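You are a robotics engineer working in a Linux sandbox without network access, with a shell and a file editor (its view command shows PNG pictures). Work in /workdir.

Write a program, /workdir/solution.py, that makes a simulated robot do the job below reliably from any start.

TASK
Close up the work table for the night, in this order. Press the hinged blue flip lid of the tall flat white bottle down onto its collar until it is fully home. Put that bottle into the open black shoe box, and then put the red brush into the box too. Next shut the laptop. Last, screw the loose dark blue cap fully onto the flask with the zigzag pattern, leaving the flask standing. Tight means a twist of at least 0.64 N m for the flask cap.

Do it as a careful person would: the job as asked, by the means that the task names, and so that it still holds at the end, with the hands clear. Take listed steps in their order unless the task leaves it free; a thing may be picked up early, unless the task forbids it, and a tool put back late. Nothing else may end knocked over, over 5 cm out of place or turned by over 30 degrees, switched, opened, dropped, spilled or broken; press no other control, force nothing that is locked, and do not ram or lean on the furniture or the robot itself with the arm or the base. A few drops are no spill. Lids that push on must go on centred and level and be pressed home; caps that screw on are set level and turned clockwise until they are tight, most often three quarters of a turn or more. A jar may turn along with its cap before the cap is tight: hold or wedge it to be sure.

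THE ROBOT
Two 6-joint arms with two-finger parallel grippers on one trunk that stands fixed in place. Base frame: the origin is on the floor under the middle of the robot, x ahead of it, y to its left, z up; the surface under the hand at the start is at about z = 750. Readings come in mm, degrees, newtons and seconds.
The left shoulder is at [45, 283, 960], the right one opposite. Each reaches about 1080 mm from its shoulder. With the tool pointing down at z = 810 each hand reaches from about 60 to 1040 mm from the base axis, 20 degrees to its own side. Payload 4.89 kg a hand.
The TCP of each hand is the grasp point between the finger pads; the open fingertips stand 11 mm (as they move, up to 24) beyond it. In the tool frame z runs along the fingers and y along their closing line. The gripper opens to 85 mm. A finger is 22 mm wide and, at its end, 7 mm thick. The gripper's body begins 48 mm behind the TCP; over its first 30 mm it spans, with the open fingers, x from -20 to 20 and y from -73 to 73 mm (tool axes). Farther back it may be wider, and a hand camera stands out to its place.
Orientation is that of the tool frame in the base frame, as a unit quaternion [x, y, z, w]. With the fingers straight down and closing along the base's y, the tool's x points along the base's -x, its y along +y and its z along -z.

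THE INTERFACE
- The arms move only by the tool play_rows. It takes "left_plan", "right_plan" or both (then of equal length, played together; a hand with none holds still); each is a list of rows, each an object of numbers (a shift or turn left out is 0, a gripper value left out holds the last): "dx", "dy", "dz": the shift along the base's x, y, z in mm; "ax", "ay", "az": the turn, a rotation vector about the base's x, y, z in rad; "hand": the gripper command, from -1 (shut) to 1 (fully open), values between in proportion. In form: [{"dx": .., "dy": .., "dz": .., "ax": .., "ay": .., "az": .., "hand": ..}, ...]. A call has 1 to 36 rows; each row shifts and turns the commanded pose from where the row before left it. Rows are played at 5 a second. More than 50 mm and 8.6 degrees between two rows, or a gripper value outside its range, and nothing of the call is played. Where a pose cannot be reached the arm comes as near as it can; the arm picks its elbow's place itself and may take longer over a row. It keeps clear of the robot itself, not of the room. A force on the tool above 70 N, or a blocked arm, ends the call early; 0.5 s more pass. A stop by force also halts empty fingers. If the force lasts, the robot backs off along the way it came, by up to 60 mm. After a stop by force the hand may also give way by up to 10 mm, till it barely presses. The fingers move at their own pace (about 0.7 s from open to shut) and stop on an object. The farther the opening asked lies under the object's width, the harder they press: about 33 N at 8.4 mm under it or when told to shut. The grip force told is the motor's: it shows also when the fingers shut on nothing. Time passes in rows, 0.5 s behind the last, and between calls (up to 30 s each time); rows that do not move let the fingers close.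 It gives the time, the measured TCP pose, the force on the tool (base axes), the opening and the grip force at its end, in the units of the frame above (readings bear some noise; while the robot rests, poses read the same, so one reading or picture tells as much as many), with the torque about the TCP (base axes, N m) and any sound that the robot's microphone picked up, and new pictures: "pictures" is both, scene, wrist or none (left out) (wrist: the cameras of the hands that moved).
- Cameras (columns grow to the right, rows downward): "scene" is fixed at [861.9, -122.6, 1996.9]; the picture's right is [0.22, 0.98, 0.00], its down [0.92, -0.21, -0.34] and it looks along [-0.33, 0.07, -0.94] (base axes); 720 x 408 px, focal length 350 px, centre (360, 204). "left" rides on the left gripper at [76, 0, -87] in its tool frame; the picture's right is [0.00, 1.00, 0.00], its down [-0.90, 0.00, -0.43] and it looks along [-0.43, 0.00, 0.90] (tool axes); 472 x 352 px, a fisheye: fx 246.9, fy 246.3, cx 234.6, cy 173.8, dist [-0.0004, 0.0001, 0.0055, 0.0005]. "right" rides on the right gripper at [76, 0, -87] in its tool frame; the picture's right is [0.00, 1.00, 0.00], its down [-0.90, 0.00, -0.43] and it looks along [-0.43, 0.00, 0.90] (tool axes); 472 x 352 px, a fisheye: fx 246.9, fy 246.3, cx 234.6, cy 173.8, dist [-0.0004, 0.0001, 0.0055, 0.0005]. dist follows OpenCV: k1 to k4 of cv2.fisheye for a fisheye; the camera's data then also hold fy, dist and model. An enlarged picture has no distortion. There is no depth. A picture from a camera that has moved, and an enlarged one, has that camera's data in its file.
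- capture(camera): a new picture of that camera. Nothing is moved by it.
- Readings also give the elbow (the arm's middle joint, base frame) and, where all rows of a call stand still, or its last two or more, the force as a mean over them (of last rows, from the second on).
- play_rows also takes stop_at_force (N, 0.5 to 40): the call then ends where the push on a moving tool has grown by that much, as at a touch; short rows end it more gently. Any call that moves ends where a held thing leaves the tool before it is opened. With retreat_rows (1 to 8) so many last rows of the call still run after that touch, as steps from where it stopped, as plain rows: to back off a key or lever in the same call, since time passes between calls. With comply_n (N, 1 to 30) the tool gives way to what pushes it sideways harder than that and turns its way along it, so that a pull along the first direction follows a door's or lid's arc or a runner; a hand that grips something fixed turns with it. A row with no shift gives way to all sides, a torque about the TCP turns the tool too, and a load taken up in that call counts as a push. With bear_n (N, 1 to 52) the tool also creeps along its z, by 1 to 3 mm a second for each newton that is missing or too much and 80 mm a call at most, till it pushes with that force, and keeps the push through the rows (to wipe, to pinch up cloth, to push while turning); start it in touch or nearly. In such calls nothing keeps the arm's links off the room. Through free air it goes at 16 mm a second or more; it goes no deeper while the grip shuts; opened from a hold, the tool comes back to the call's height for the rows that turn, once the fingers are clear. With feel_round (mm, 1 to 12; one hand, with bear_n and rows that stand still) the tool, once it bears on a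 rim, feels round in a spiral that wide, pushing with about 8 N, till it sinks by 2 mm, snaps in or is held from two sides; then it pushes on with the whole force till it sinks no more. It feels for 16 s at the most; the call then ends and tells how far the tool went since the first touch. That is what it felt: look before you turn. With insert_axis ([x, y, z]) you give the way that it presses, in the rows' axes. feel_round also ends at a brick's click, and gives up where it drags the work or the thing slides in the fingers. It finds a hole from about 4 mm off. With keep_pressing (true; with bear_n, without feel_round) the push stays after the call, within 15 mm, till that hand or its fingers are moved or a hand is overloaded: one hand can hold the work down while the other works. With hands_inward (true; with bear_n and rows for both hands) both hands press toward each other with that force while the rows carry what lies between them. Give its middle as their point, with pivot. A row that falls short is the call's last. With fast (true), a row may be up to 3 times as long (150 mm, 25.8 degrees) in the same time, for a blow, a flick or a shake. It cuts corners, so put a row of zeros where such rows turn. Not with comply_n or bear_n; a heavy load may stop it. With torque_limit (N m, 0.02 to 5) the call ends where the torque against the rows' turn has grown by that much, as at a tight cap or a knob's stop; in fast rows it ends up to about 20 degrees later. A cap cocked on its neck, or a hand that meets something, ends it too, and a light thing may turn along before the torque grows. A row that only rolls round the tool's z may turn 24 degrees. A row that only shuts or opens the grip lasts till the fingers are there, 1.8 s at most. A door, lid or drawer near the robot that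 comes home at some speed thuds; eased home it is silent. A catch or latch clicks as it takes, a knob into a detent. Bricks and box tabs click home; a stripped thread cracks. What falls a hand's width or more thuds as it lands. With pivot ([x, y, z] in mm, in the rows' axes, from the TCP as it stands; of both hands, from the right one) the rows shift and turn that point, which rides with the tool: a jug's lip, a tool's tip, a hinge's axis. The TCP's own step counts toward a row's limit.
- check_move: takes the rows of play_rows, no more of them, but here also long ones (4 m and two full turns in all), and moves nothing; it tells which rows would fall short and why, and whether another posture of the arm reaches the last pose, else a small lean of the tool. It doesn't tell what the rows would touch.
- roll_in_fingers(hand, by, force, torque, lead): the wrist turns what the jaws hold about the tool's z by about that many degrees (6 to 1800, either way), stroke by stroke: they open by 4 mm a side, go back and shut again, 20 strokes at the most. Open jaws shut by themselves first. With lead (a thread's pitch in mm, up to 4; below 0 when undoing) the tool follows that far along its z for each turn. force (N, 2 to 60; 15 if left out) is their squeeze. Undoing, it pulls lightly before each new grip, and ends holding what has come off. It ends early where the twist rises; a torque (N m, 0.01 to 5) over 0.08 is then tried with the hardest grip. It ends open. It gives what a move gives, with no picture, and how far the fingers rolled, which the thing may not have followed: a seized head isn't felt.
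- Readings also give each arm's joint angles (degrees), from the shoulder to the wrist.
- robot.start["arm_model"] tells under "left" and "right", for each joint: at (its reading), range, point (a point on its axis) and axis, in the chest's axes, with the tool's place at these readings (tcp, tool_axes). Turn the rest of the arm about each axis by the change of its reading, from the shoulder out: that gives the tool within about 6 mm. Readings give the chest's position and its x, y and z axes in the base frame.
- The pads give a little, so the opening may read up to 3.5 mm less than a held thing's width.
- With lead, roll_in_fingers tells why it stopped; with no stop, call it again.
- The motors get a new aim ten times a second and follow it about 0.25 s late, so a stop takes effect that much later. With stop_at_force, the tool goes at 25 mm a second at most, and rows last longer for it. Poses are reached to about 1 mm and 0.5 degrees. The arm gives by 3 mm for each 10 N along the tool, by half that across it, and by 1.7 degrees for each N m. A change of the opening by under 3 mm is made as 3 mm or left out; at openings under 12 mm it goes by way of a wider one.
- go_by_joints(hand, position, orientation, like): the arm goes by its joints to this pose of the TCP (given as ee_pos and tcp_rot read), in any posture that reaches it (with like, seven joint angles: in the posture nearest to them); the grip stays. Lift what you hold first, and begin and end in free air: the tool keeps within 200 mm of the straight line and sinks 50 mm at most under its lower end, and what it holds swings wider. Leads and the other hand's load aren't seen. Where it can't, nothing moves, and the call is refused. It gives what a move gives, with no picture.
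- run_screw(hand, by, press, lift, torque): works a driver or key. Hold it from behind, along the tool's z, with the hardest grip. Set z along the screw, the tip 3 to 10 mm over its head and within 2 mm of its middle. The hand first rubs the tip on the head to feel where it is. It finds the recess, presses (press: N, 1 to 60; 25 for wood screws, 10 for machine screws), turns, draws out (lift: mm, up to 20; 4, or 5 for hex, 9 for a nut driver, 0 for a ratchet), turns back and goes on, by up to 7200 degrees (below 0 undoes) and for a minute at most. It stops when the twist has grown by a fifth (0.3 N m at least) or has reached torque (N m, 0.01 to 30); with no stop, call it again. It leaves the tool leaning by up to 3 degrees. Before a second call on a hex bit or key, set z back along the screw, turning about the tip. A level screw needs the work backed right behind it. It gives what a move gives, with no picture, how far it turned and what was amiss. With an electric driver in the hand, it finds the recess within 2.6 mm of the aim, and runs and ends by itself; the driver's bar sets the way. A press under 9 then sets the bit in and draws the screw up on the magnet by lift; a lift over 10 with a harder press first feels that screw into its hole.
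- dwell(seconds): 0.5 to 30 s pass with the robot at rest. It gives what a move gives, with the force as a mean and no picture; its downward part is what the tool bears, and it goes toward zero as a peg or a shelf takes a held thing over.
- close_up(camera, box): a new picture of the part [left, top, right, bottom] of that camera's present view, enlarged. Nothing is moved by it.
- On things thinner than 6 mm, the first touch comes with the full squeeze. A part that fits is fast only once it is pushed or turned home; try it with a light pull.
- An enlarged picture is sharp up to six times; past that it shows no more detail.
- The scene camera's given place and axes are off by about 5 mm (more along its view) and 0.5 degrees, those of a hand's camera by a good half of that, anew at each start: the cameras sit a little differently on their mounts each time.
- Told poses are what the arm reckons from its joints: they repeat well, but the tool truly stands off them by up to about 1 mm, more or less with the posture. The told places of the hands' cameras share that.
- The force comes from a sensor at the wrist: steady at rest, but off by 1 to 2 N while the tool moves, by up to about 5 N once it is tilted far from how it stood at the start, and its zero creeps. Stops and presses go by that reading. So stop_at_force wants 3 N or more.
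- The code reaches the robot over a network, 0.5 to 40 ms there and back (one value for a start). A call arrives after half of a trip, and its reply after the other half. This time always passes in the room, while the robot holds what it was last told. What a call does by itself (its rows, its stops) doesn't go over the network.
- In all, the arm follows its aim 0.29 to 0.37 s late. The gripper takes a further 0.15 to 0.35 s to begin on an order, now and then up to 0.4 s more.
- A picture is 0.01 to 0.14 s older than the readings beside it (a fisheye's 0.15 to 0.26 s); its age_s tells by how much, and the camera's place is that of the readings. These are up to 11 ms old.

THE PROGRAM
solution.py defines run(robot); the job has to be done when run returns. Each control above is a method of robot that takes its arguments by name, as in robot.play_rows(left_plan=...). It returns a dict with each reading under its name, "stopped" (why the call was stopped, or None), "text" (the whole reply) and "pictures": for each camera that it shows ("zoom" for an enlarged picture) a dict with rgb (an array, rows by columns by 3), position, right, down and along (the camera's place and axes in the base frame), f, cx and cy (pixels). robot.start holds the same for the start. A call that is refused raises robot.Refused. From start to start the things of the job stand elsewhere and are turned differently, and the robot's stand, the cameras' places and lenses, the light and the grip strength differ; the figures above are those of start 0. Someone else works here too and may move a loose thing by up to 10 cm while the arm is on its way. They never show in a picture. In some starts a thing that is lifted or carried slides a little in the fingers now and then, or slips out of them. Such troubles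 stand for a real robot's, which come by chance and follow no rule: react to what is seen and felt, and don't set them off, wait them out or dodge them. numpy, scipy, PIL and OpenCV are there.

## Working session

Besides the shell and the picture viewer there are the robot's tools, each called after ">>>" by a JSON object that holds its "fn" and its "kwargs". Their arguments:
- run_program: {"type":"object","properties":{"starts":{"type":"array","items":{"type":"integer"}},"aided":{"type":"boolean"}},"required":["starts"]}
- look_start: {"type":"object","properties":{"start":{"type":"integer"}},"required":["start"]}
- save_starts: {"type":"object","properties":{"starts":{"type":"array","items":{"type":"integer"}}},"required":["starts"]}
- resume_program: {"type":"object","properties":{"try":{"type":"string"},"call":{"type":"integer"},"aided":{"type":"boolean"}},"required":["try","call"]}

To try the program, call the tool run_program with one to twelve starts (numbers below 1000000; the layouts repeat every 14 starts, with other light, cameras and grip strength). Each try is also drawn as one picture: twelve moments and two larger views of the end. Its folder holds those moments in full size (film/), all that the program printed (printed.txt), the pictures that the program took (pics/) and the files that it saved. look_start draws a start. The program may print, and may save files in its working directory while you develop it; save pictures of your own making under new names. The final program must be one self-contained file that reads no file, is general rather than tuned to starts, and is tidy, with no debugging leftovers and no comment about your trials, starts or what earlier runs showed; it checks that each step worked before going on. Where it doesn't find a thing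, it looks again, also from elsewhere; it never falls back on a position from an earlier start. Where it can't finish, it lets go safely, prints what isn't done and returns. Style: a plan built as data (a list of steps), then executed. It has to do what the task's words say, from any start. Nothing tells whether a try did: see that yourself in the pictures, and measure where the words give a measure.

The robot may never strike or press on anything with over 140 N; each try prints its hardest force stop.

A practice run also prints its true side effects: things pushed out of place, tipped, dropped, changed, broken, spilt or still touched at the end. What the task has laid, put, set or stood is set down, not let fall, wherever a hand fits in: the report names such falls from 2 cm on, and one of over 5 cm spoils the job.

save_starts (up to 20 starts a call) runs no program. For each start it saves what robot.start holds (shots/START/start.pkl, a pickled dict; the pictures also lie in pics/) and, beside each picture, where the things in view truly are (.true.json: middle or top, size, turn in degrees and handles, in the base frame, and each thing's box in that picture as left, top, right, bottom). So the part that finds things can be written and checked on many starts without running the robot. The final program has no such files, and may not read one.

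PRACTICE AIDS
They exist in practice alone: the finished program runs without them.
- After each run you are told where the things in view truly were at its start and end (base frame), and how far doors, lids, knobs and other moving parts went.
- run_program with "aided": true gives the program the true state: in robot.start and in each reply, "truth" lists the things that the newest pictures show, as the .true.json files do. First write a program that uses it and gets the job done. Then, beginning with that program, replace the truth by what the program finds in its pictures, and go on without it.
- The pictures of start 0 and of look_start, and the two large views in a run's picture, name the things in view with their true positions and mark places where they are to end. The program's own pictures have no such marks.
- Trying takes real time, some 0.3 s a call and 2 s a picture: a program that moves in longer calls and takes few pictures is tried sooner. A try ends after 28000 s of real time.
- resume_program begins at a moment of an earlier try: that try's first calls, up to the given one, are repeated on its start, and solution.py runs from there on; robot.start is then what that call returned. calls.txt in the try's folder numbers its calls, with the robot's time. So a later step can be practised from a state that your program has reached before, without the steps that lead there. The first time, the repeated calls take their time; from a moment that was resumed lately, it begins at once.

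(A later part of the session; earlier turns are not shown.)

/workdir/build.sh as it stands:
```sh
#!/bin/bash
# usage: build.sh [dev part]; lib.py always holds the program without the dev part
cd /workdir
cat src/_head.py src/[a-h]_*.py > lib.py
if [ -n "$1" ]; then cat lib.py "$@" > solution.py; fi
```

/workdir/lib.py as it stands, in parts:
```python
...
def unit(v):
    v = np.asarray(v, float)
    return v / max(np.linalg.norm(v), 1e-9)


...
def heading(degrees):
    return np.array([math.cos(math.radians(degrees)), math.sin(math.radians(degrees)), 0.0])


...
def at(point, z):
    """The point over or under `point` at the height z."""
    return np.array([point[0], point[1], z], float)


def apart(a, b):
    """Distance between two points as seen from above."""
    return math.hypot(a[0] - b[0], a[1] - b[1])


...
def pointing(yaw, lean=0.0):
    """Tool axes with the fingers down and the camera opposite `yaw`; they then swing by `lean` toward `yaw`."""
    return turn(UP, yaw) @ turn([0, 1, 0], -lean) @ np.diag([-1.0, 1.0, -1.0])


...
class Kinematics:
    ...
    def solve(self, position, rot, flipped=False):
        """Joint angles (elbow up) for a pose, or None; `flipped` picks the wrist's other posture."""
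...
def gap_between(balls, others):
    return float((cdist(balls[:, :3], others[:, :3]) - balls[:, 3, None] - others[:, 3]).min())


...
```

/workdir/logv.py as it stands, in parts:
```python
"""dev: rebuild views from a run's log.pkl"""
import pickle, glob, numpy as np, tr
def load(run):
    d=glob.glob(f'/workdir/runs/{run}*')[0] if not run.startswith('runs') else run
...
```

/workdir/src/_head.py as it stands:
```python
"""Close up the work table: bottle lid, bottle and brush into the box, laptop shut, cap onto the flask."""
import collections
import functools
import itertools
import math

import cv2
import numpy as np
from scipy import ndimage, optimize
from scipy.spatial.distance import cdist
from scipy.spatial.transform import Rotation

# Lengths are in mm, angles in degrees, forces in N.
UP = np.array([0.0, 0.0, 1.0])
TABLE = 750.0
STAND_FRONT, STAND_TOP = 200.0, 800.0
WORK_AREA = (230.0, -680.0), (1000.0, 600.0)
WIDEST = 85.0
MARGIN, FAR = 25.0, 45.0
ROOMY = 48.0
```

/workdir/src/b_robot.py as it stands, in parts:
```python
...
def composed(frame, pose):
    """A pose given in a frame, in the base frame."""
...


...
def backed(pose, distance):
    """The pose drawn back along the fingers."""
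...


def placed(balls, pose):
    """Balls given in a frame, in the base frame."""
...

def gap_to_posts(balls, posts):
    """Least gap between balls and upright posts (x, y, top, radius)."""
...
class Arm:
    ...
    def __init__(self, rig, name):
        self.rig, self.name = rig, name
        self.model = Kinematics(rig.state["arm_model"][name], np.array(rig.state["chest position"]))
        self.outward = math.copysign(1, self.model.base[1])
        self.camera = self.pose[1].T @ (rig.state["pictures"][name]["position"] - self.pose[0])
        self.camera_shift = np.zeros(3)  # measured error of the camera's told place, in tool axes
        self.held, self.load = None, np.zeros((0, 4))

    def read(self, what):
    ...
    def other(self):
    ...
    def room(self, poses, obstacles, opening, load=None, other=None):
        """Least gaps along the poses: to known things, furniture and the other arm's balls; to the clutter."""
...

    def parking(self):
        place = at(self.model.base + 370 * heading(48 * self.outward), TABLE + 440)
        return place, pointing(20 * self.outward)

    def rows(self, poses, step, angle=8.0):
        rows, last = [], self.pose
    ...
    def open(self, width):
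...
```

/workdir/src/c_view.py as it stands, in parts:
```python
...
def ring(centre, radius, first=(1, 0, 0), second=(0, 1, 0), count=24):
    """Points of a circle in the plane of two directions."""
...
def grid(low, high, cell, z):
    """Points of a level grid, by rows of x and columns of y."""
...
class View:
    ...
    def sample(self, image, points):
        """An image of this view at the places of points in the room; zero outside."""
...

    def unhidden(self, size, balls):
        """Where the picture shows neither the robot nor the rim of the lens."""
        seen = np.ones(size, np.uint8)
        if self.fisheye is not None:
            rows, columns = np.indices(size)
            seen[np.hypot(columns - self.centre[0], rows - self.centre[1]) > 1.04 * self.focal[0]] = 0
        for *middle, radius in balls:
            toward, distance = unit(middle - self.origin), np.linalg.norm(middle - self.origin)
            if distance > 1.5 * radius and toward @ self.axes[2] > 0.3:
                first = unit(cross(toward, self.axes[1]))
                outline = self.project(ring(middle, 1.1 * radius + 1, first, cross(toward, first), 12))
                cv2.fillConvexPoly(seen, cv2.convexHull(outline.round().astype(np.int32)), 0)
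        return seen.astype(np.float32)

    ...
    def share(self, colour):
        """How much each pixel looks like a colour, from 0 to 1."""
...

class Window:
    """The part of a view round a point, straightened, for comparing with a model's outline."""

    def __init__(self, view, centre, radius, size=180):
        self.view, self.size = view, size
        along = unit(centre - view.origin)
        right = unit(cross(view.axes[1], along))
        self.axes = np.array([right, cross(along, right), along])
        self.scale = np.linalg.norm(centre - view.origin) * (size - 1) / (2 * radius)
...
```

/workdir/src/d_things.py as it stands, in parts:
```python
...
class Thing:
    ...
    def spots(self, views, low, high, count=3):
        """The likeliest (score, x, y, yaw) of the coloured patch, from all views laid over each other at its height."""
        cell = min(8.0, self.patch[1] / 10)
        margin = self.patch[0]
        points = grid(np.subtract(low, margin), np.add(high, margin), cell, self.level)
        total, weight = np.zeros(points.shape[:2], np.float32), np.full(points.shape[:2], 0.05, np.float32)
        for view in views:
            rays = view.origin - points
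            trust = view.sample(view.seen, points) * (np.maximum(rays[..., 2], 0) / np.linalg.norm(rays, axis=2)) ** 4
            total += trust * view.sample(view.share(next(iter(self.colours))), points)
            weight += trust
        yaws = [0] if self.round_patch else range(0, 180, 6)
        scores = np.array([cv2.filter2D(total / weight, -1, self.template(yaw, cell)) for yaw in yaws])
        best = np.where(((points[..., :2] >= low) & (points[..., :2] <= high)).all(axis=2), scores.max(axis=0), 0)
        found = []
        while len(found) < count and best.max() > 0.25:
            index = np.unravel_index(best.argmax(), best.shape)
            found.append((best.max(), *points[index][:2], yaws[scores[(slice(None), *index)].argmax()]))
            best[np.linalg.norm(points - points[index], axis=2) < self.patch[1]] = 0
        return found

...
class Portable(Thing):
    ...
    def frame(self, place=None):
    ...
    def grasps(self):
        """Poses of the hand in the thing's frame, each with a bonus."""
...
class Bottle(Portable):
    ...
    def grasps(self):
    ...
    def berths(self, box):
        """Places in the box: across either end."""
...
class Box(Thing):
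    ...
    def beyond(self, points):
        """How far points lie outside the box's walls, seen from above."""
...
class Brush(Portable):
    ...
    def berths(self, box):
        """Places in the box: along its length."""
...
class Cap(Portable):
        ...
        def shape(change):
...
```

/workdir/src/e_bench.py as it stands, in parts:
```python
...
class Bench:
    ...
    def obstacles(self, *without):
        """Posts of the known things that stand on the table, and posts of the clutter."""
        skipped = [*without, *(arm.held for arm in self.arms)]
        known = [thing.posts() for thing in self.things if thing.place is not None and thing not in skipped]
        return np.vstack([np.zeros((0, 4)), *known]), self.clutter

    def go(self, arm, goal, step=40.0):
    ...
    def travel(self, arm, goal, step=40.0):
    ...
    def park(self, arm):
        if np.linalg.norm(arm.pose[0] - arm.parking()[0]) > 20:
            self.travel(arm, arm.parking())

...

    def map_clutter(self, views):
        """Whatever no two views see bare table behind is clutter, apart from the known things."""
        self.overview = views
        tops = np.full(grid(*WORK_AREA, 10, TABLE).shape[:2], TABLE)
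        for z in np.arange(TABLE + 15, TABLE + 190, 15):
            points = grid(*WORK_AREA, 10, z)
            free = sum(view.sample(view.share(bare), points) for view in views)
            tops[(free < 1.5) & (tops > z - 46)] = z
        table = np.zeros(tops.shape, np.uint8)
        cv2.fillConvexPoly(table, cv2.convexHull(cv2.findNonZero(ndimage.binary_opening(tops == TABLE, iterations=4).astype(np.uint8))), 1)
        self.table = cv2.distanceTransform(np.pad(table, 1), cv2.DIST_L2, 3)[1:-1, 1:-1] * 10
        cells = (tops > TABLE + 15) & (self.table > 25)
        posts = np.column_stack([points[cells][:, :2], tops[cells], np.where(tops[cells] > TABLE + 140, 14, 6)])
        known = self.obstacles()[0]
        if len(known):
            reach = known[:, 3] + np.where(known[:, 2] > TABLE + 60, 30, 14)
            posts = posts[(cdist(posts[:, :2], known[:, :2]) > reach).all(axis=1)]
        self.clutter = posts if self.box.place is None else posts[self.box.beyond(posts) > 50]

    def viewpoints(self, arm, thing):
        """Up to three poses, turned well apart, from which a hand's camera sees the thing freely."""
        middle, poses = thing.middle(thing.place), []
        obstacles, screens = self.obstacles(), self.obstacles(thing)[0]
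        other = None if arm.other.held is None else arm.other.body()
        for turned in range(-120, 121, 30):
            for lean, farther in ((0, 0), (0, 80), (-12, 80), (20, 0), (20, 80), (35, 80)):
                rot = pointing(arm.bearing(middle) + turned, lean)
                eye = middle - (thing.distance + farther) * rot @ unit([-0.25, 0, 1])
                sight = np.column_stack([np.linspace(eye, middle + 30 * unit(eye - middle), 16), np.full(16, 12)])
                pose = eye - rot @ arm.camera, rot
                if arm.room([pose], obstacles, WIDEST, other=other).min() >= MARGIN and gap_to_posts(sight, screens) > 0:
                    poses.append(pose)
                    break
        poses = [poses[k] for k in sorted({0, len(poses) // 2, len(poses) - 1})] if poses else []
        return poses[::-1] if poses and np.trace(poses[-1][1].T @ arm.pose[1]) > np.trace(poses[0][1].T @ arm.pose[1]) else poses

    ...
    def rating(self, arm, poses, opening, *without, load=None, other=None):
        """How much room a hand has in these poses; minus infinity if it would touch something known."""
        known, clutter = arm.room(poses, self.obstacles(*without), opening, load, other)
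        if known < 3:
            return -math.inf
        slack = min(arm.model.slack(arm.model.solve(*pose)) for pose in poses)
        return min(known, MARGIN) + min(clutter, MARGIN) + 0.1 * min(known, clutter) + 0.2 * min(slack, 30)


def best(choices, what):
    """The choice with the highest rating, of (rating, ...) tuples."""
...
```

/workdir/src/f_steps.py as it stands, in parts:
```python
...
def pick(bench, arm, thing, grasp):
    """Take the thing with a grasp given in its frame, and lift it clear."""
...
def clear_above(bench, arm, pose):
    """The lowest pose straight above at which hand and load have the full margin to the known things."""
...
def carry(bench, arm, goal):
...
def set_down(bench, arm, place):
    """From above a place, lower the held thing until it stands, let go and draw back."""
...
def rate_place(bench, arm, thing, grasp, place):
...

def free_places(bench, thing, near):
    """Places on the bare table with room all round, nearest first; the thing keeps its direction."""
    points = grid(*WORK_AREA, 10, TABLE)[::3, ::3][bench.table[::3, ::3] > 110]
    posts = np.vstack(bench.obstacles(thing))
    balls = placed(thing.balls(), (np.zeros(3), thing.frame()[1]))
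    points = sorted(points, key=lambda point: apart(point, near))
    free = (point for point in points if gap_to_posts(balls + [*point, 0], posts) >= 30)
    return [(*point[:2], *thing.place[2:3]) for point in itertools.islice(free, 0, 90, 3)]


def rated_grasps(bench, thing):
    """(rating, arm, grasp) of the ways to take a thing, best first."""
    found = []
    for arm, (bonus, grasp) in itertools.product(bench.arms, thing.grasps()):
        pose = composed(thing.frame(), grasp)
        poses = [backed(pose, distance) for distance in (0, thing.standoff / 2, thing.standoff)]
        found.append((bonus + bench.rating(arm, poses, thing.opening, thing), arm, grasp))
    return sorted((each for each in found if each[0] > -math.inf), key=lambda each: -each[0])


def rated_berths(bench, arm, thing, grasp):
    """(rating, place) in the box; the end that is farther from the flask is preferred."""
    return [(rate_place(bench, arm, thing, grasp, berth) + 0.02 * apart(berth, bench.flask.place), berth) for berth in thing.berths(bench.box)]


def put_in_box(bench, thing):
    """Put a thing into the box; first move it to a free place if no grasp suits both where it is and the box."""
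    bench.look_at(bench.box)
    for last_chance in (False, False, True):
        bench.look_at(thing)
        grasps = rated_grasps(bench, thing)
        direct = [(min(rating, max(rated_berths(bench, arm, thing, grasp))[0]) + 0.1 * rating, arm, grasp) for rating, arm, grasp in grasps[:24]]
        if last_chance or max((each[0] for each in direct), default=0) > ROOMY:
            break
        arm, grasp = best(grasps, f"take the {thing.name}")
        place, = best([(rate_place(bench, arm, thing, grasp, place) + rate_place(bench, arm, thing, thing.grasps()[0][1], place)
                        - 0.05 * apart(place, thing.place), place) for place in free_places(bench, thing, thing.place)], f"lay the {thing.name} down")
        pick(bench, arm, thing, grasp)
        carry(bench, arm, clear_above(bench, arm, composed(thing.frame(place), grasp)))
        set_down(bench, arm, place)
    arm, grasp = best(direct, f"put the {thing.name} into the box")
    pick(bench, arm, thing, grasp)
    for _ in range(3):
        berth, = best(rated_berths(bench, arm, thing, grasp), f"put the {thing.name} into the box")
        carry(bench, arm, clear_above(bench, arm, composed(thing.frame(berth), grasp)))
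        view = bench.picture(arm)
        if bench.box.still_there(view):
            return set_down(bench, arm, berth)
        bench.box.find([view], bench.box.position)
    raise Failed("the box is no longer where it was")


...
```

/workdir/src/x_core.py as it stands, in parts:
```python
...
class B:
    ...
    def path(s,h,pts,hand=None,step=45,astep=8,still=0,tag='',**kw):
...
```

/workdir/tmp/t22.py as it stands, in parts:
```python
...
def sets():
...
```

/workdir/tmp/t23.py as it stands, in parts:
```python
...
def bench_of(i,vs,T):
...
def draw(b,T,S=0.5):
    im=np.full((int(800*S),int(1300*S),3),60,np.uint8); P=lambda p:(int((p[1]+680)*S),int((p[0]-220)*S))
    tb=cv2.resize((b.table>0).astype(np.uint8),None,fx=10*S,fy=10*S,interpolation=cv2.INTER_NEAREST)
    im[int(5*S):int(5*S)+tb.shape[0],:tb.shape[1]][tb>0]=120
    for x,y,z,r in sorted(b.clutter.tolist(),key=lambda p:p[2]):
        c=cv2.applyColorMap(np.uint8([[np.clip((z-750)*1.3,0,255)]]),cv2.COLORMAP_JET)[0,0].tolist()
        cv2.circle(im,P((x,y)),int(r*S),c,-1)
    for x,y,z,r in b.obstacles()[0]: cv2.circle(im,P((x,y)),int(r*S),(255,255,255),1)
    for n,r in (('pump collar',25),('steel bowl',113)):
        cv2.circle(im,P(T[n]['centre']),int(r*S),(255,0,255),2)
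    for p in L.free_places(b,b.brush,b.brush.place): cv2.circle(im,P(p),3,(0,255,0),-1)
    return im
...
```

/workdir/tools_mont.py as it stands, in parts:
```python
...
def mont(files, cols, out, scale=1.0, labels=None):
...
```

View /workdir/tmp/m.png

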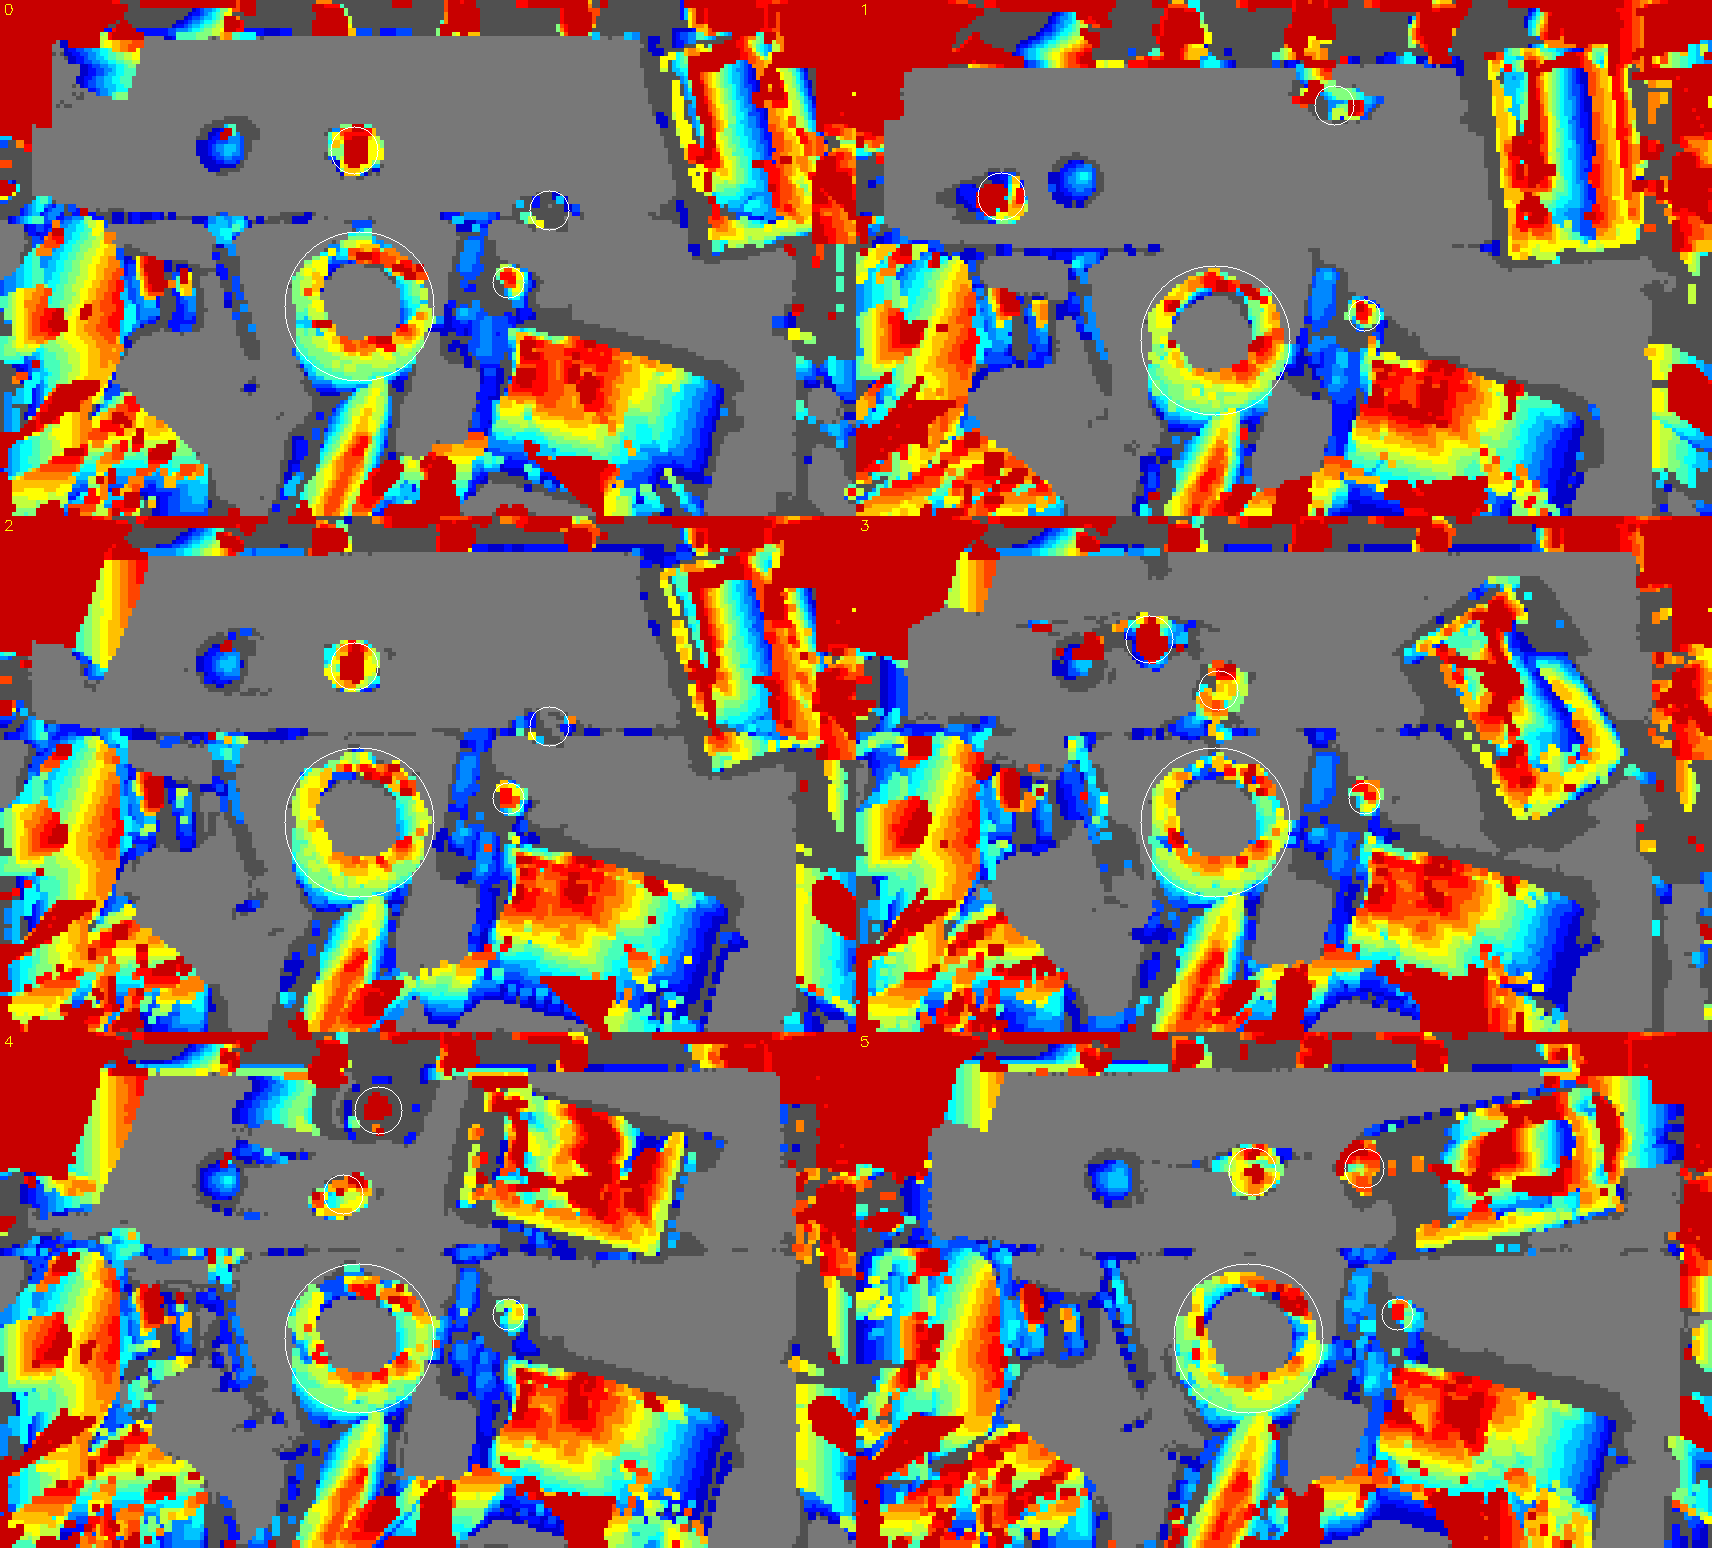

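```bash
cd /workdir && python3 - <<'EOF'
p='src/e_bench.py'; s=open(p).read()
a=s.index('    def map_clutter'); b=s.index('    def viewpoints')
s=s[:a]+'''    def map_clutter(self, views):
        """Posts for whatever stands on the table besides the known things, and each cell's distance from the table's edge."""
        outline, tops = heights(views)
        table = np.zeros(tops.shape, np.uint8)
        cv2.fillConvexPoly(table, cv2.convexHull(cv2.findNonZero(ndimage.binary_opening(outline == TABLE, iterations=6).astype(np.uint8))), 1)
        self.inland = cv2.distanceTransform(np.pad(table, 1), cv2.DIST_L2, 3)[1:-1, 1:-1] * CELL
        tops = ndimage.maximum_filter(tops, 2)
        cells = (tops > TABLE + 30) & (self.inland > 25) & (np.indices(tops.shape) % 2 == 0).all(axis=0)
        posts = np.column_stack([grid(*WORK_AREA, CELL, TABLE)[cells][:, :2], tops[cells], np.where(tops[cells] > TABLE + 140, 18, 7)])
        known = self.obstacles()[0]
        if len(known):
            reach = known[:, 3] + np.where(known[:, 2] > TABLE + 60, 30, 14)
            posts = posts[(cdist(posts[:, :2], known[:, :2]) > reach).all(axis=1)]
        self.clutter = posts if self.box.place is None else posts[self.box.beyond(posts) > 50]

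'''+s[b:]
s=s.replace('''        known, clutter = arm.room(poses, self.obstacles(*without), opening, load, other)
        if known < 3:
            return -math.inf
        slack = min(arm.model.slack(arm.model.solve(*pose)) for pose in poses)
        return min(known, MARGIN) + min(clutter, MARGIN) + 0.1 * min(known, clutter) + 0.2 * min(slack, 30)''',
'''        known, clutter = arm.room(poses, self.obstacles(*without), opening, load, arm.other.parked if other is None else other)
        if known < 3:
            return -math.inf
        slack = min(arm.model.slack(arm.model.solve(*pose)) for pose in poses)
        stretch = max(apart(poses[0][0], arm.model.base) - 650, 0)
        return min(known, MARGIN) + min(clutter, MARGIN) + 0.1 * min(known, clutter) + 0.2 * min(slack, 30) - 0.04 * stretch''')
s=s.replace("if np.linalg.norm(arm.pose[0] - arm.parking()[0]) > 20:\n            self.travel(arm, arm.parking())","if np.linalg.norm(arm.pose[0] - arm.parking[0]) > 20:\n            self.travel(arm, arm.parking)")
s=s.replace("arm.parking()[0]","arm.parking[0]")
open(p,'w').write(s)

p='src/b_robot.py'; s=open(p).read()
s=s.replace('''    def parking(self):
        place = at(self.model.base + 370 * heading(48 * self.outward), TABLE + 440)
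        return place, pointing(20 * self.outward)

''','')
s=s.replace('''        self.held, self.load = None, np.zeros((0, 4))
''','''        self.parking = at(self.model.base + 370 * heading(48 * self.outward), TABLE + 440), pointing(20 * self.outward)
        self.parked = self.balls(self.parking, WIDEST)
        self.held, self.grasp, self.load = None, None, np.zeros((0, 4))
''')
open(p,'w').write(s)

p='src/c_view.py'; s=open(p).read()
s=s.replace('''class Window:''','''def heights(views):
    """Two height maps of the work area: up to where no two views see bare table through it, and where they also agree in colour."""
    outline = np.full(grid(*WORK_AREA, CELL, TABLE).shape[:2], TABLE)
    tops = outline.copy()
    for z in np.arange(TABLE + 15, TABLE + 190, 12):
        points = grid(*WORK_AREA, CELL, z)
        filled = (sum(view.sample(view.share(bare), points) for view in views) < 1.5) & (outline > z - 46)
        outline[filled] = z
        points = points[filled]
        if len(points):
            colours = np.array([view.sample(view.rgb, points) for view in views])
            trust = np.array([view.sample(view.seen, points) * view.steepness(points) ** 2 for view in views])
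            alike = np.abs(colours[:, None] - colours).max(axis=3) < 0.16
            filled[filled] = (alike * trust).sum(axis=1).max(axis=0) > 0.75 * trust.sum(axis=0)
            tops[ndimage.binary_opening(filled, np.ones((2, 2)))] = z
    return outline, tops


class Window:''')
s=s.replace('''    def unhidden(self''','''    def steepness(self, points):
        """The sine of the angle at which the view looks down on points."""
        rays = self.origin - points
        return np.maximum(rays[..., 2], 0) / np.linalg.norm(rays, axis=-1)

    def unhidden(self''')
open(p,'w').write(s)

p='src/d_things.py'; s=open(p).read()
s=s.replace('''            rays = view.origin - points
            trust = view.sample(view.seen, points) * (np.maximum(rays[..., 2], 0) / np.linalg.norm(rays, axis=2)) ** 4
''','''            trust = view.sample(view.seen, points) * view.steepness(points) ** 4
''')
open(p,'w').write(s)

p='src/_head.py'; s=open(p).read()
s=s.replace("WIDEST = 85.0","CELL = 6.0\nWIDEST = 85.0")
open(p,'w').write(s)

p='src/f_steps.py'; s=open(p).read()
a=s.index('def free_places'); b=s.index('def rated_grasps')
s=s[:a]+'''def free_places(bench, thing):
    """Places on the bare table with room all round, nearest first."""
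    points = sorted(grid(*WORK_AREA, CELL, TABLE)[::5, ::5][bench.inland[::5, ::5] > 70], key=lambda point: apart(point, thing.place))
    posts = np.vstack(bench.obstacles(thing))
    turns = [[thing.place[2] + turned] for turned in (0, -45, 45, -90, 90)] if len(thing.place) > 2 else [[]]
    for point, direction in itertools.product(points, turns):
        place = (*point[:2], *direction)
        balls = placed(thing.balls(), thing.frame(place))
        cells = ((balls[:, :2] - WORK_AREA[0]) / CELL).round().astype(int)
        if gap_to_posts(balls, posts) >= 35 and bench.inland.take(np.ravel_multi_index(cells.T, bench.inland.shape, "clip")).min() > 50:
            yield place


def lay_down(bench, arm):
    """Put the held thing on a free place of the table where it is easy to take again."""
    thing = arm.held
    upright = [grasp for _, grasp in thing.grasps() if grasp[1][2, 2] < -0.99][:2]
    choices = []
    for place in [tuple(thing.place[:3]), *itertools.islice(free_places(bench, thing), 0, 600, 4)]:
        again = max(rate_place(bench, arm, thing, grasp, place) for grasp in upright)
        choices.append((rate_place(bench, arm, thing, arm.grasp, place) + max(again, 0) - 0.03 * apart(place, thing.place), place))
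    place, = best(choices, f"lay the {thing.name} down")
    carry(bench, arm, clear_above(bench, arm, composed(thing.frame(place), arm.grasp)))
    set_down(bench, arm, place)


'''+s[b:]
a=s.index("        arm, grasp = best(grasps, f\"take the {thing.name}\")"); b=s.index("    arm, grasp = best(direct")
s=s[:a]+'''        arm, grasp = best(grasps, f"take the {thing.name}")
        pick(bench, arm, thing, grasp)
        lay_down(bench, arm)
'''+s[b:]
open(p,'w').write(s)
EOF
./build.sh; cat > tmp/t25.py <<'EOF'
import sys,time,itertools; sys.path.insert(0,'/workdir'); sys.path.insert(0,'/workdir/tmp')
import logv, data, tr, lib as L, numpy as np, cv2
from t22 import sets
from t23 import bench_of
np.set_printoptions(precision=0,suppress=True,linewidth=200)
def true_posts(T):
    c=np.array(T['pump collar']['centre']); h=np.array(T['foam cleaner pump']['centre']) if 'foam cleaner pump' in T else c+[-4,-2,0]
    d=L.unit(L.at(h-c,0)); d=L.heading(T['pump collar']['yaw']-90)
    pump=np.array([[*c[:2],889,24],[*c[:2],922,18]]+[[*(c+k*d)[:2],922,6] for k in (20,28,34)])
    b=np.array(T['steel bowl']['centre']); bowl=np.column_stack([L.ring(L.at(b,846),110,count=90),np.full(90,3)])
    return pump,bowl
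for i,vs,T in sets():
    b=bench_of(i,vs,T); b.bottle.place[3]=0; b.bottle.place[:3]=max(b.bottle.berths(b.box),key=lambda p:L.apart(p,b.flask.place))
    t=time.time(); G=L.rated_grasps(b,b.brush); pump,bowl=true_posts(T); line=f'{i} n{len(b.clutter)} '
    for r,arm,g in G[:3]:
        pose=L.composed(b.brush.frame(),g); B=[arm.balls(L.backed(pose,d),58) for d in (0,30,60,100)]
        line+=f"| {r:.0f} {arm.name[0]} ax{g[0][0]:.0f} lean{np.degrees(np.arccos(-g[1][2,2])):.0f} cam{np.sign(g[1][0,0]):+.0f} pump {min(L.gap_to_posts(x,pump) for x in B):.0f} bowl {min(L.gap_to_posts(x,bowl) for x in B):.0f} "
    r,arm,g=G[0]; arm.held,arm.grasp=b.brush,g
    F=list(itertools.islice(L.free_places(b,b.brush),0,600,4)); 
    up=[g for _,g in b.brush.grasps() if g[1][2,2]<-.99][:2]
    C=[(L.rate_place(b,arm,b.brush,g,p)+max(0,*(L.rate_place(b,arm,b.brush,u,p) for u in up))-0.03*L.apart(p,b.brush.place),p) for p in F]
    c=max(C); print(line,len(F),round(c[0]),np.array(c[1]),f'{time.time()-t:.1f}s',flush=True)
EOF
python3 tmp/t25.py
```

```text
1 n649 | 24 l ax78 lean22 cam+1 pump -6 bowl 37 | 21 l ax78 lean0 cam+1 pump -9 bowl 25 | 21 l ax62 lean32 cam+1 pump -11 bowl 28  41 115 [500. 100.  78.] 0.6s
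14 n579 | 21 l ax78 lean22 cam+1 pump -6 bowl 37 | 20 r ax78 lean22 cam-1 pump -6 bowl 37 | 20 r ax78 lean22 cam+1 pump -6 bowl 37  74 115 [560. 100. 258.] 0.8s
15 n668 | 31 l ax78 lean22 cam+1 pump -6 bowl 37 | 29 l ax78 lean32 cam+1 pump -6 bowl 38 | 26 l ax78 lean22 cam-1 pump -6 bowl 37  42 115 [500. 100.  78.] 0.6s
16 n644 | 21 l ax78 lean32 cam+1 pump -6 bowl 38 | 21 l ax78 lean22 cam+1 pump -6 bowl 37 | 20 r ax78 lean32 cam-1 pump -6 bowl 38  17 115 [470.  40. 213.] 0.5s
17 n638 | 31 r ax78 lean0 cam-1 pump -9 bowl 25 | 28 l ax78 lean0 cam-1 pump -9 bowl 25 | 18 l ax78 lean0 cam+1 pump -9 bowl 25  4 100 [ 500. -170.  123.] 0.4s
18 n657 | 23 l ax78 lean0 cam+1 pump -9 bowl 25 | 19 r ax78 lean0 cam-1 pump -9 bowl 25 | 19 r ax78 lean0 cam+1 pump -9 bowl 25  4 94 [440.  10. 168.] 0.4s
19 n721 | 24 l ax78 lean22 cam+1 pump -6 bowl 37 | 23 r ax78 lean22 cam-1 pump -6 bowl 37 | 23 r ax78 lean22 cam+1 pump -6 bowl 37  36 114 [470. -80. 123.] 0.6s
20 n744 | 24 l ax78 lean22 cam+1 pump -6 bowl 37 | 21 l ax78 lean32 cam+1 pump -6 bowl 38 | 21 r ax78 lean0 cam-1 pump -9 bowl 25  32 114 [500. -50.  78.] 0.6s
21 n629 | 31 l ax78 lean22 cam+1 pump -6 bowl 37 | 29 l ax78 lean32 cam+1 pump -6 bowl 38 | 26 l ax78 lean22 cam-1 pump -6 bowl 37  21 113 [470. 100. 213.] 0.5s
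22 n524 | 21 l ax78 lean22 cam+1 pump -6 bowl 37 | 20 r ax78 lean22 cam-1 pump -6 bowl 37 | 20 r ax78 lean22 cam+1 pump -6 bowl 37  18 114 [500. -50. 123.] 0.4s
23 n616 | 24 l ax78 lean22 cam+1 pump -6 bowl 37 | 22 l ax78 lean0 cam+1 pump -9 bowl 25 | 22 l ax78 lean32 cam+1 pump -6 bowl 38  40 113 [530. 160. 213.] 0.6s
24 n612 | 31 l ax78 lean22 cam+1 pump -6 bowl 37 | 29 l ax78 lean32 cam+1 pump -6 bowl 38 | 26 l ax78 lean22 cam-1 pump -6 bowl 37  19 113 [470. 100. 213.] 0.5s
25 n551 | 8 l ax45 lean0 cam+1 pump 45 bowl 45 | 5 l ax45 lean0 cam-1 pump 45 bowl 45 | 4 r ax45 lean0 cam+1 pump 45 bowl 45  65 117 [560.  10. 232.] 0.7s
26 n538 | 18 l ax78 lean22 cam+1 pump -6 bowl 37 | 17 l ax78 lean32 cam+1 pump -6 bowl 38 | 13 l ax78 lean22 cam-1 pump -6 bowl 37  12 109 [440.  40. 123.] 0.3s
27 n550 | 18 l ax78 lean32 cam+1 pump -6 bowl 38 | 17 l ax78 lean22 cam+1 pump -6 bowl 37 | 14 l ax78 lean32 cam-1 pump -6 bowl 38  56 114 [500.  40. 213.] 0.7s
```

```bash
cd /workdir && cat > tmp/t25.py <<'EOF'
import sys,time,itertools; sys.path.insert(0,'/workdir'); sys.path.insert(0,'/workdir/tmp')
import logv, data, tr, lib as L, numpy as np, cv2
from t22 import sets
from t23 import bench_of, draw
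from tools_mont import mont
np.set_printoptions(precision=0,suppress=True,linewidth=200)
def true_balls(T):
    c=np.array(T['pump collar']['centre']); d=L.heading(T['pump collar']['yaw']-90)
    pump=np.array([[*c[:2],z,22] for z in range(770,870,10)]+[[*c[:2],z,17] for z in (885,895,905)]+[[*(c+k*d)[:2],915,7] for k in (14,20,26,31)])
    b=np.array(T['steel bowl']['centre']); bowl=np.column_stack([L.ring(L.at(b,843),110,count=90),np.full(90,3)])
    return pump,bowl
if __name__=='__main__':
  ims=[]
  for i,vs,T in sets():
    if i not in (1,17,18,25): continue
    b=bench_of(i,vs,T); b.bottle.place[3]=0; b.bottle.place[:3]=max(b.bottle.berths(b.box),key=lambda p:L.apart(p,b.flask.place))
    pump,bowl=true_balls(T); arm=b.arms[0]; print(i, (pump[0,:3]-b.brush.position)@b.brush.frame()[1])
    for bonus,g in b.brush.grasps()[::2]:
        pose=L.composed(b.brush.frame(),g); P=[L.backed(pose,d) for d in (0,25,50,75,100)]; B=[arm.balls(p,58) for p in P]
        print(f"  ax{g[0][0]:.0f} lean{np.degrees(np.arccos(-g[1][2,2])):.0f} cam{np.sign(g[1][0,0]):+.0f} pump {min(L.gap_between(x,pump) for x in B):.0f} bowl {min(L.gap_between(x,bowl) for x in B):.0f} room",arm.room(P,b.obstacles(b.brush),58))
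    ims.append(draw(b,T,1.3)[250:800,500:1350])
  mont(ims,2,'tmp/m.png',1.0)
EOF
sed -i 's/b.table>0/b.inland>0/; s/fx=10\*S,fy=10\*S/fx=6*S,fy=6*S/; s/im\[int(5\*S):int(5\*S)+tb.shape\[0\],:tb.shape\[1\]\]/im[int(7*S):int(7*S)+tb.shape[0],:tb.shape[1]]/; s/L.free_places(b,b.brush,b.brush.place)/L.free_places(b,b.brush)/' tmp/t23.py; python3 tmp/t25.py
```

```text
1 [ 40. -63. -18.]
  ax45 lean0 cam-1 pump -26 bowl 2 room [ 34. -15.]
  ax45 lean22 cam-1 pump -15 bowl 18 room [ 41. -15.]
  ax45 lean32 cam-1 pump -10 bowl 25 room [ 42. -14.]
  ax62 lean0 cam-1 pump -19 bowl 13 room [ 36. -14.]
  ax62 lean22 cam-1 pump 0 bowl 31 room [45. -9.]
  ax62 lean32 cam-1 pump 2 bowl 37 room [45. -4.]
  ax78 lean0 cam-1 pump -7 bowl 26 room [43. -6.]
  ax78 lean22 cam-1 pump 12 bowl 43 room [45. -1.]
  ax78 lean32 cam-1 pump 11 bowl 48 room [45. -5.]
17 [ 40. -63. -18.]
  ax45 lean0 cam-1 pump -26 bowl 2 room [ 34. -15.]
  ax45 lean22 cam-1 pump -15 bowl 18 room [ 28. -14.]
  ax45 lean32 cam-1 pump -10 bowl 25 room [  1. -10.]
  ax62 lean0 cam-1 pump -19 bowl 13 room [ 36. -10.]
  ax62 lean22 cam-1 pump 0 bowl 31 room [17. -1.]
  ax62 lean32 cam-1 pump 2 bowl 37 room [-4. -2.]
  ax78 lean0 cam-1 pump -7 bowl 26 room [43.  4.]
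  ax78 lean22 cam-1 pump 12 bowl 43 room [3. 8.]
  ax78 lean32 cam-1 pump 11 bowl 48 room [-15.   6.]
18 [ 40. -63. -18.]
  ax45 lean0 cam-1 pump -26 bowl 2 room [-inf -inf]
  ax45 lean22 cam-1 pump -15 bowl 18 room [-inf -inf]
  ax45 lean32 cam-1 pump -10 bowl 25 room [-inf -inf]
  ax62 lean0 cam-1 pump -19 bowl 13 room [-inf -inf]
  ax62 lean22 cam-1 pump 0 bowl 31 room [-inf -inf]
  ax62 lean32 cam-1 pump 2 bowl 37 room [-inf -inf]
  ax78 lean0 cam-1 pump -7 bowl 26 room [-inf -inf]
  ax78 lean22 cam-1 pump 12 bowl 43 room [11.  3.]
  ax78 lean32 cam-1 pump 11 bowl 48 room [1. 3.]
25 [-70. 104. -18.]
  ax45 lean0 cam-1 pump 70 bowl 175 room [ 8. -6.]
  ax45 lean22 cam-1 pump 92 bowl 186 room [-7. -7.]
  ax45 lean32 cam-1 pump 97 bowl 188 room [-12.  -7.]
  ax62 lean0 cam-1 pump 76 bowl 182 room [1. 9.]
  ax62 lean22 cam-1 pump 103 bowl 193 room [-14.   5.]
  ax62 lean32 cam-1 pump 111 bowl 196 room [-14.   4.]
  ax78 lean0 cam-1 pump 83 bowl 190 room [-6. 24.]
  ax78 lean22 cam-1 pump 114 bowl 201 room [-14.  20.]
  ax78 lean32 cam-1 pump 125 bowl 204 room [-14.  19.]
```

View /workdir/tmp/m.png

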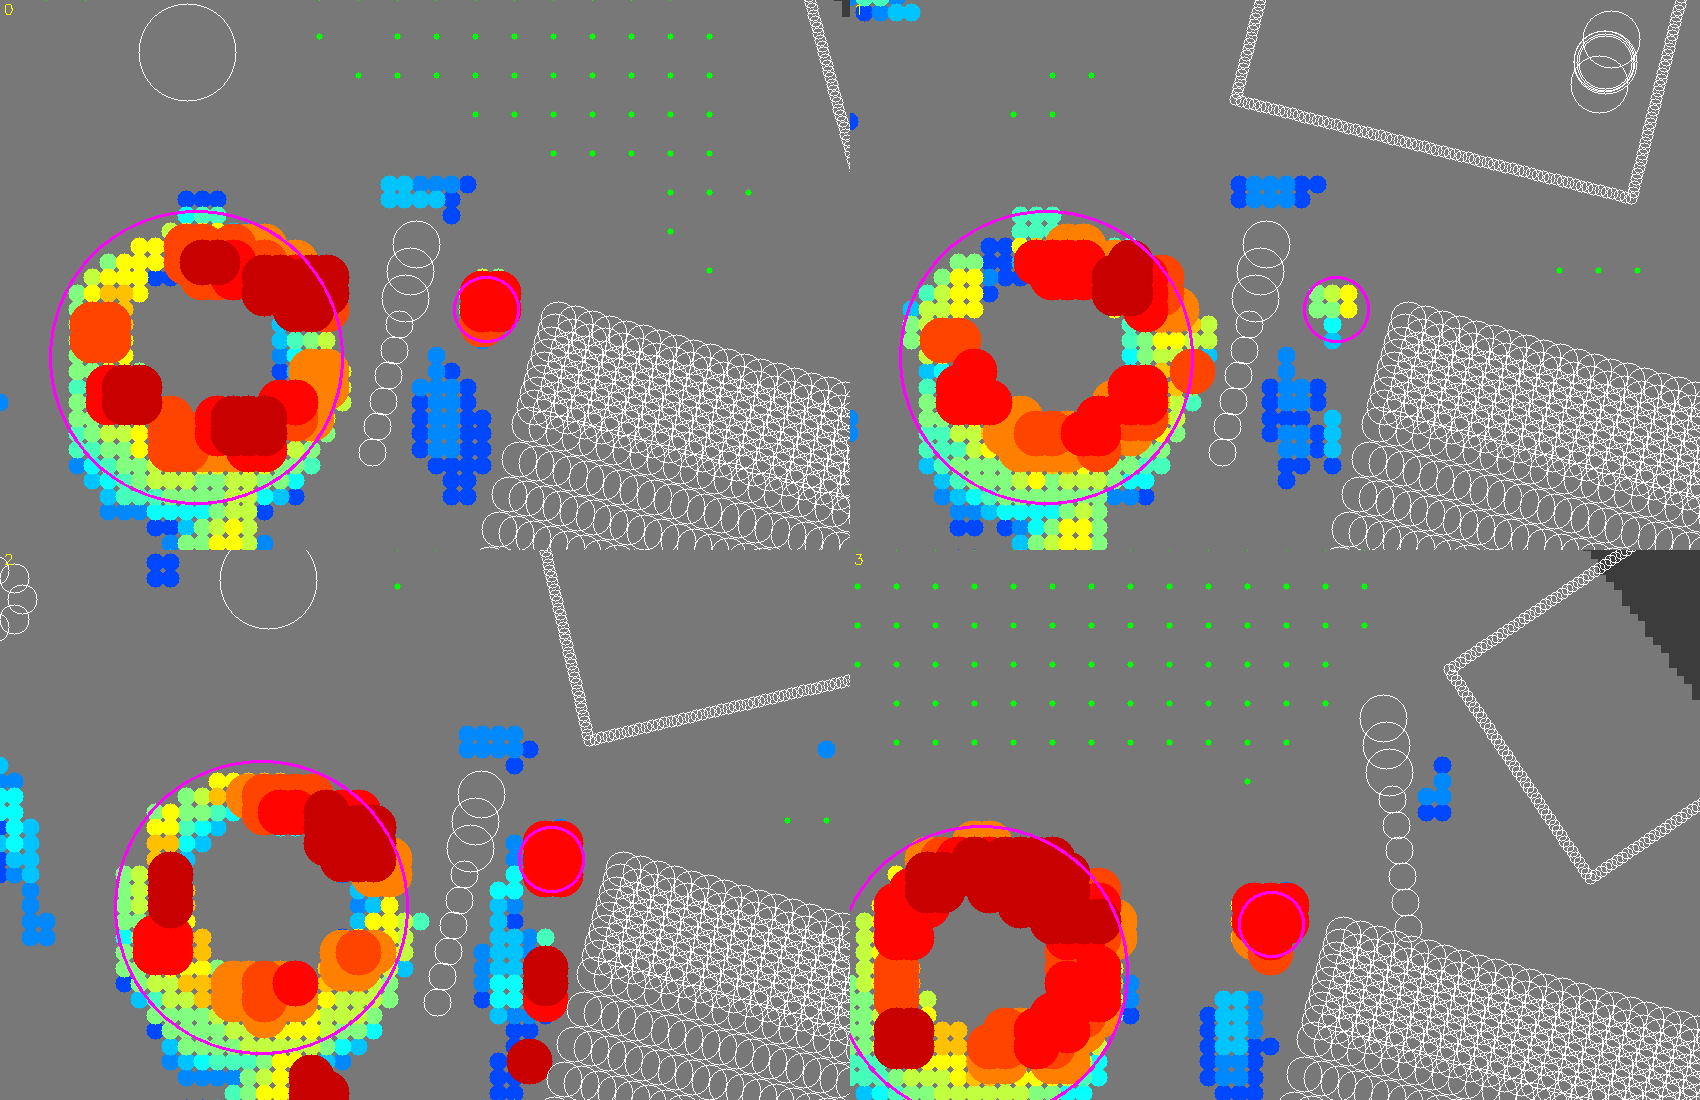

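```bash
cd /workdir && python3 - <<'EOF'
p='src/e_bench.py'; s=open(p).read()
s=s.replace('''        tops = ndimage.maximum_filter(tops, 2)
''','''        tops = ndimage.maximum_filter(np.where(tops > TABLE + 90, outline, tops), 2)
''')
s=s.replace('''        return np.vstack([np.zeros((0, 4)), *known]), self.clutter
''','''        return np.vstack([np.zeros((0, 4)), *known]), self.clutter[self.clutter[:, 2] > TABLE + 75]
''')
s=s.replace('"""Posts of the known things that stand on the table, and posts of the clutter."""','"""Posts of the known things that stand on the table, and posts of the tall clutter."""')
s=s.replace("np.where(tops[cells] > TABLE + 140, 18, 7)","np.where(tops[cells] > TABLE + 140, 14, 7)")
s=s.replace("return min(known, MARGIN) + min(clutter, MARGIN) + 0.1","return min(2 * known, MARGIN) + min(clutter, MARGIN) + 0.1")
open(p,'w').write(s)
p='src/f_steps.py'; s=open(p).read()
s=s.replace("    posts = np.vstack(bench.obstacles(thing))\n","    posts = np.vstack([bench.obstacles(thing)[0], bench.clutter])\n")
s=s.replace('''    """(rating, place) in the box; the end that is farther from the flask is preferred."""
    return [(rate_place(bench, arm, thing, grasp, berth) + 0.02 * apart(berth, bench.flask.place), berth) for berth in thing.berths(bench.box)]''',
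'''    """(rating, place) in the box; places far from the things that are still to be handled are preferred."""
    later = [other.place for other in (bench.brush, bench.flask) if other is not thing]
    return [(rate_place(bench, arm, thing, grasp, berth) + 0.02 * min(apart(berth, place) for place in later), berth)
            for berth in thing.berths(bench.box)]''')
open(p,'w').write(s)
EOF
./build.sh; cat > tmp/t26.py <<'EOF'
import sys,time,itertools; sys.path.insert(0,'/workdir'); sys.path.insert(0,'/workdir/tmp')
import logv, data, tr, lib as L, numpy as np, cv2
from t22 import sets
from t23 import bench_of, draw
from t25 import true_balls
np.set_printoptions(precision=0,suppress=True,linewidth=200)
for i,vs,T in sets():
    b=bench_of(i,vs,T); b.bottle.place[3]=0
    G=L.rated_grasps(b,b.bottle); c=max(((min(r,max(L.rated_berths(b,a,b.bottle,g))[0])+.1*r,a,g) for r,a,g in G),key=lambda e:e[0])
    r,berth=max(L.rated_berths(b,c[1],b.bottle,c[2])); b.bottle.place[:3]=berth
    G=L.rated_grasps(b,b.brush); pump,bowl=true_balls(T); line=f'{i} bottle {c[0]:.0f} {c[1].name[0]} '
    for r,arm,g in G[:3]:
        pose=L.composed(b.brush.frame(),g); P=[L.backed(pose,d) for d in (0,25,50,75,100)]; B=[arm.balls(p,58) for p in P]
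        line+=f"| {r:.0f} {arm.name[0]} ax{g[0][0]:.0f} lean{np.degrees(np.arccos(-g[1][2,2])):.0f} cam{np.sign(g[1][0,0]):+.0f} pump {min(L.gap_between(x,pump) for x in B):.0f} {arm.room(P,b.obstacles(b.brush),58)} "
    print(line,flush=True)
EOF
python3 tmp/t26.py
```

```text
1 bottle 65 l | 25 l ax78 lean32 cam+1 pump 11 [45.  1.] | 25 l ax78 lean22 cam+1 pump 12 [45. -0.] | 21 l ax78 lean32 cam-1 pump 11 [45.  1.] 
14 bottle 67 l | 25 l ax78 lean22 cam+1 pump 12 [45.  1.] | 23 r ax78 lean22 cam-1 pump 12 [45.  1.] | 23 r ax78 lean22 cam+1 pump 12 [45.  1.] 
15 bottle 65 l | 25 l ax78 lean32 cam+1 pump 11 [45.  1.] | 25 l ax78 lean22 cam+1 pump 12 [45. -0.] | 21 l ax78 lean32 cam-1 pump 11 [45.  1.] 
16 bottle 65 r | 24 r ax78 lean32 cam-1 pump 11 [45.  1.] | 24 r ax78 lean32 cam+1 pump 11 [45.  1.] | 24 r ax78 lean22 cam-1 pump 12 [45. -0.] 
17 bottle 65 r | 20 r ax78 lean0 cam-1 pump -7 [43. -6.] | 19 l ax78 lean0 cam+1 pump -7 [ 9. -1.] | 18 r ax78 lean0 cam+1 pump -7 [ 9. -1.] 
18 bottle 67 l | 31 l ax78 lean22 cam+1 pump 12 [11.  7.] | 27 l ax78 lean0 cam+1 pump -7 [34. -1.] | 26 l ax78 lean22 cam-1 pump 12 [11.  7.] 
19 bottle 67 l | 28 l ax78 lean22 cam+1 pump 12 [45.  3.] | 27 r ax78 lean22 cam-1 pump 12 [45.  3.] | 27 r ax78 lean22 cam+1 pump 12 [45.  3.] 
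20 bottle 66 l | 26 l ax78 lean32 cam+1 pump 11 [35.  2.] | 24 l ax78 lean22 cam+1 pump 12 [45. -0.] | 22 l ax78 lean32 cam-1 pump 11 [35.  2.] 
21 bottle 67 l | 28 l ax78 lean22 cam+1 pump 12 [38.  3.] | 26 l ax78 lean0 cam+1 pump -7 [43. -1.] | 26 l ax78 lean32 cam+1 pump 11 [28.  2.] 
22 bottle 66 l | 22 l ax78 lean32 cam+1 pump 11 [27. -0.] | 21 l ax78 lean22 cam+1 pump 12 [45. -2.] | 20 r ax78 lean22 cam-1 pump 12 [34. -2.] 
23 bottle 66 l | 24 l ax78 lean22 cam+1 pump 12 [45. -2.] | 22 l ax78 lean32 cam+1 pump 11 [38. -3.] | 19 l ax78 lean22 cam-1 pump 12 [45. -2.] 
24 bottle 63 l | 28 l ax78 lean22 cam+1 pump 12 [45.  3.] | 26 l ax78 lean0 cam+1 pump -7 [43. -1.] | 26 l ax78 lean32 cam+1 pump 11 [28.  2.] 
25 bottle 65 l | 48 l ax45 lean0 cam+1 pump 84 [ 8. 45.] | 46 l ax45 lean0 cam-1 pump 70 [ 8. 45.] | 44 r ax45 lean0 cam+1 pump 84 [ 8. 45.] 
26 bottle 66 l | 18 l ax78 lean22 cam+1 pump 12 [45. -7.] | 17 l ax78 lean32 cam+1 pump 11 [45. -7.] | 14 l ax78 lean0 cam+1 pump -7 [ 43. -13.] 
27 bottle 67 l | 21 l ax78 lean22 cam+1 pump 12 [45. -3.] | 19 l ax78 lean32 cam+1 pump 11 [45. -4.] | 16 l ax78 lean22 cam-1 pump 12 [45. -3.] 
```

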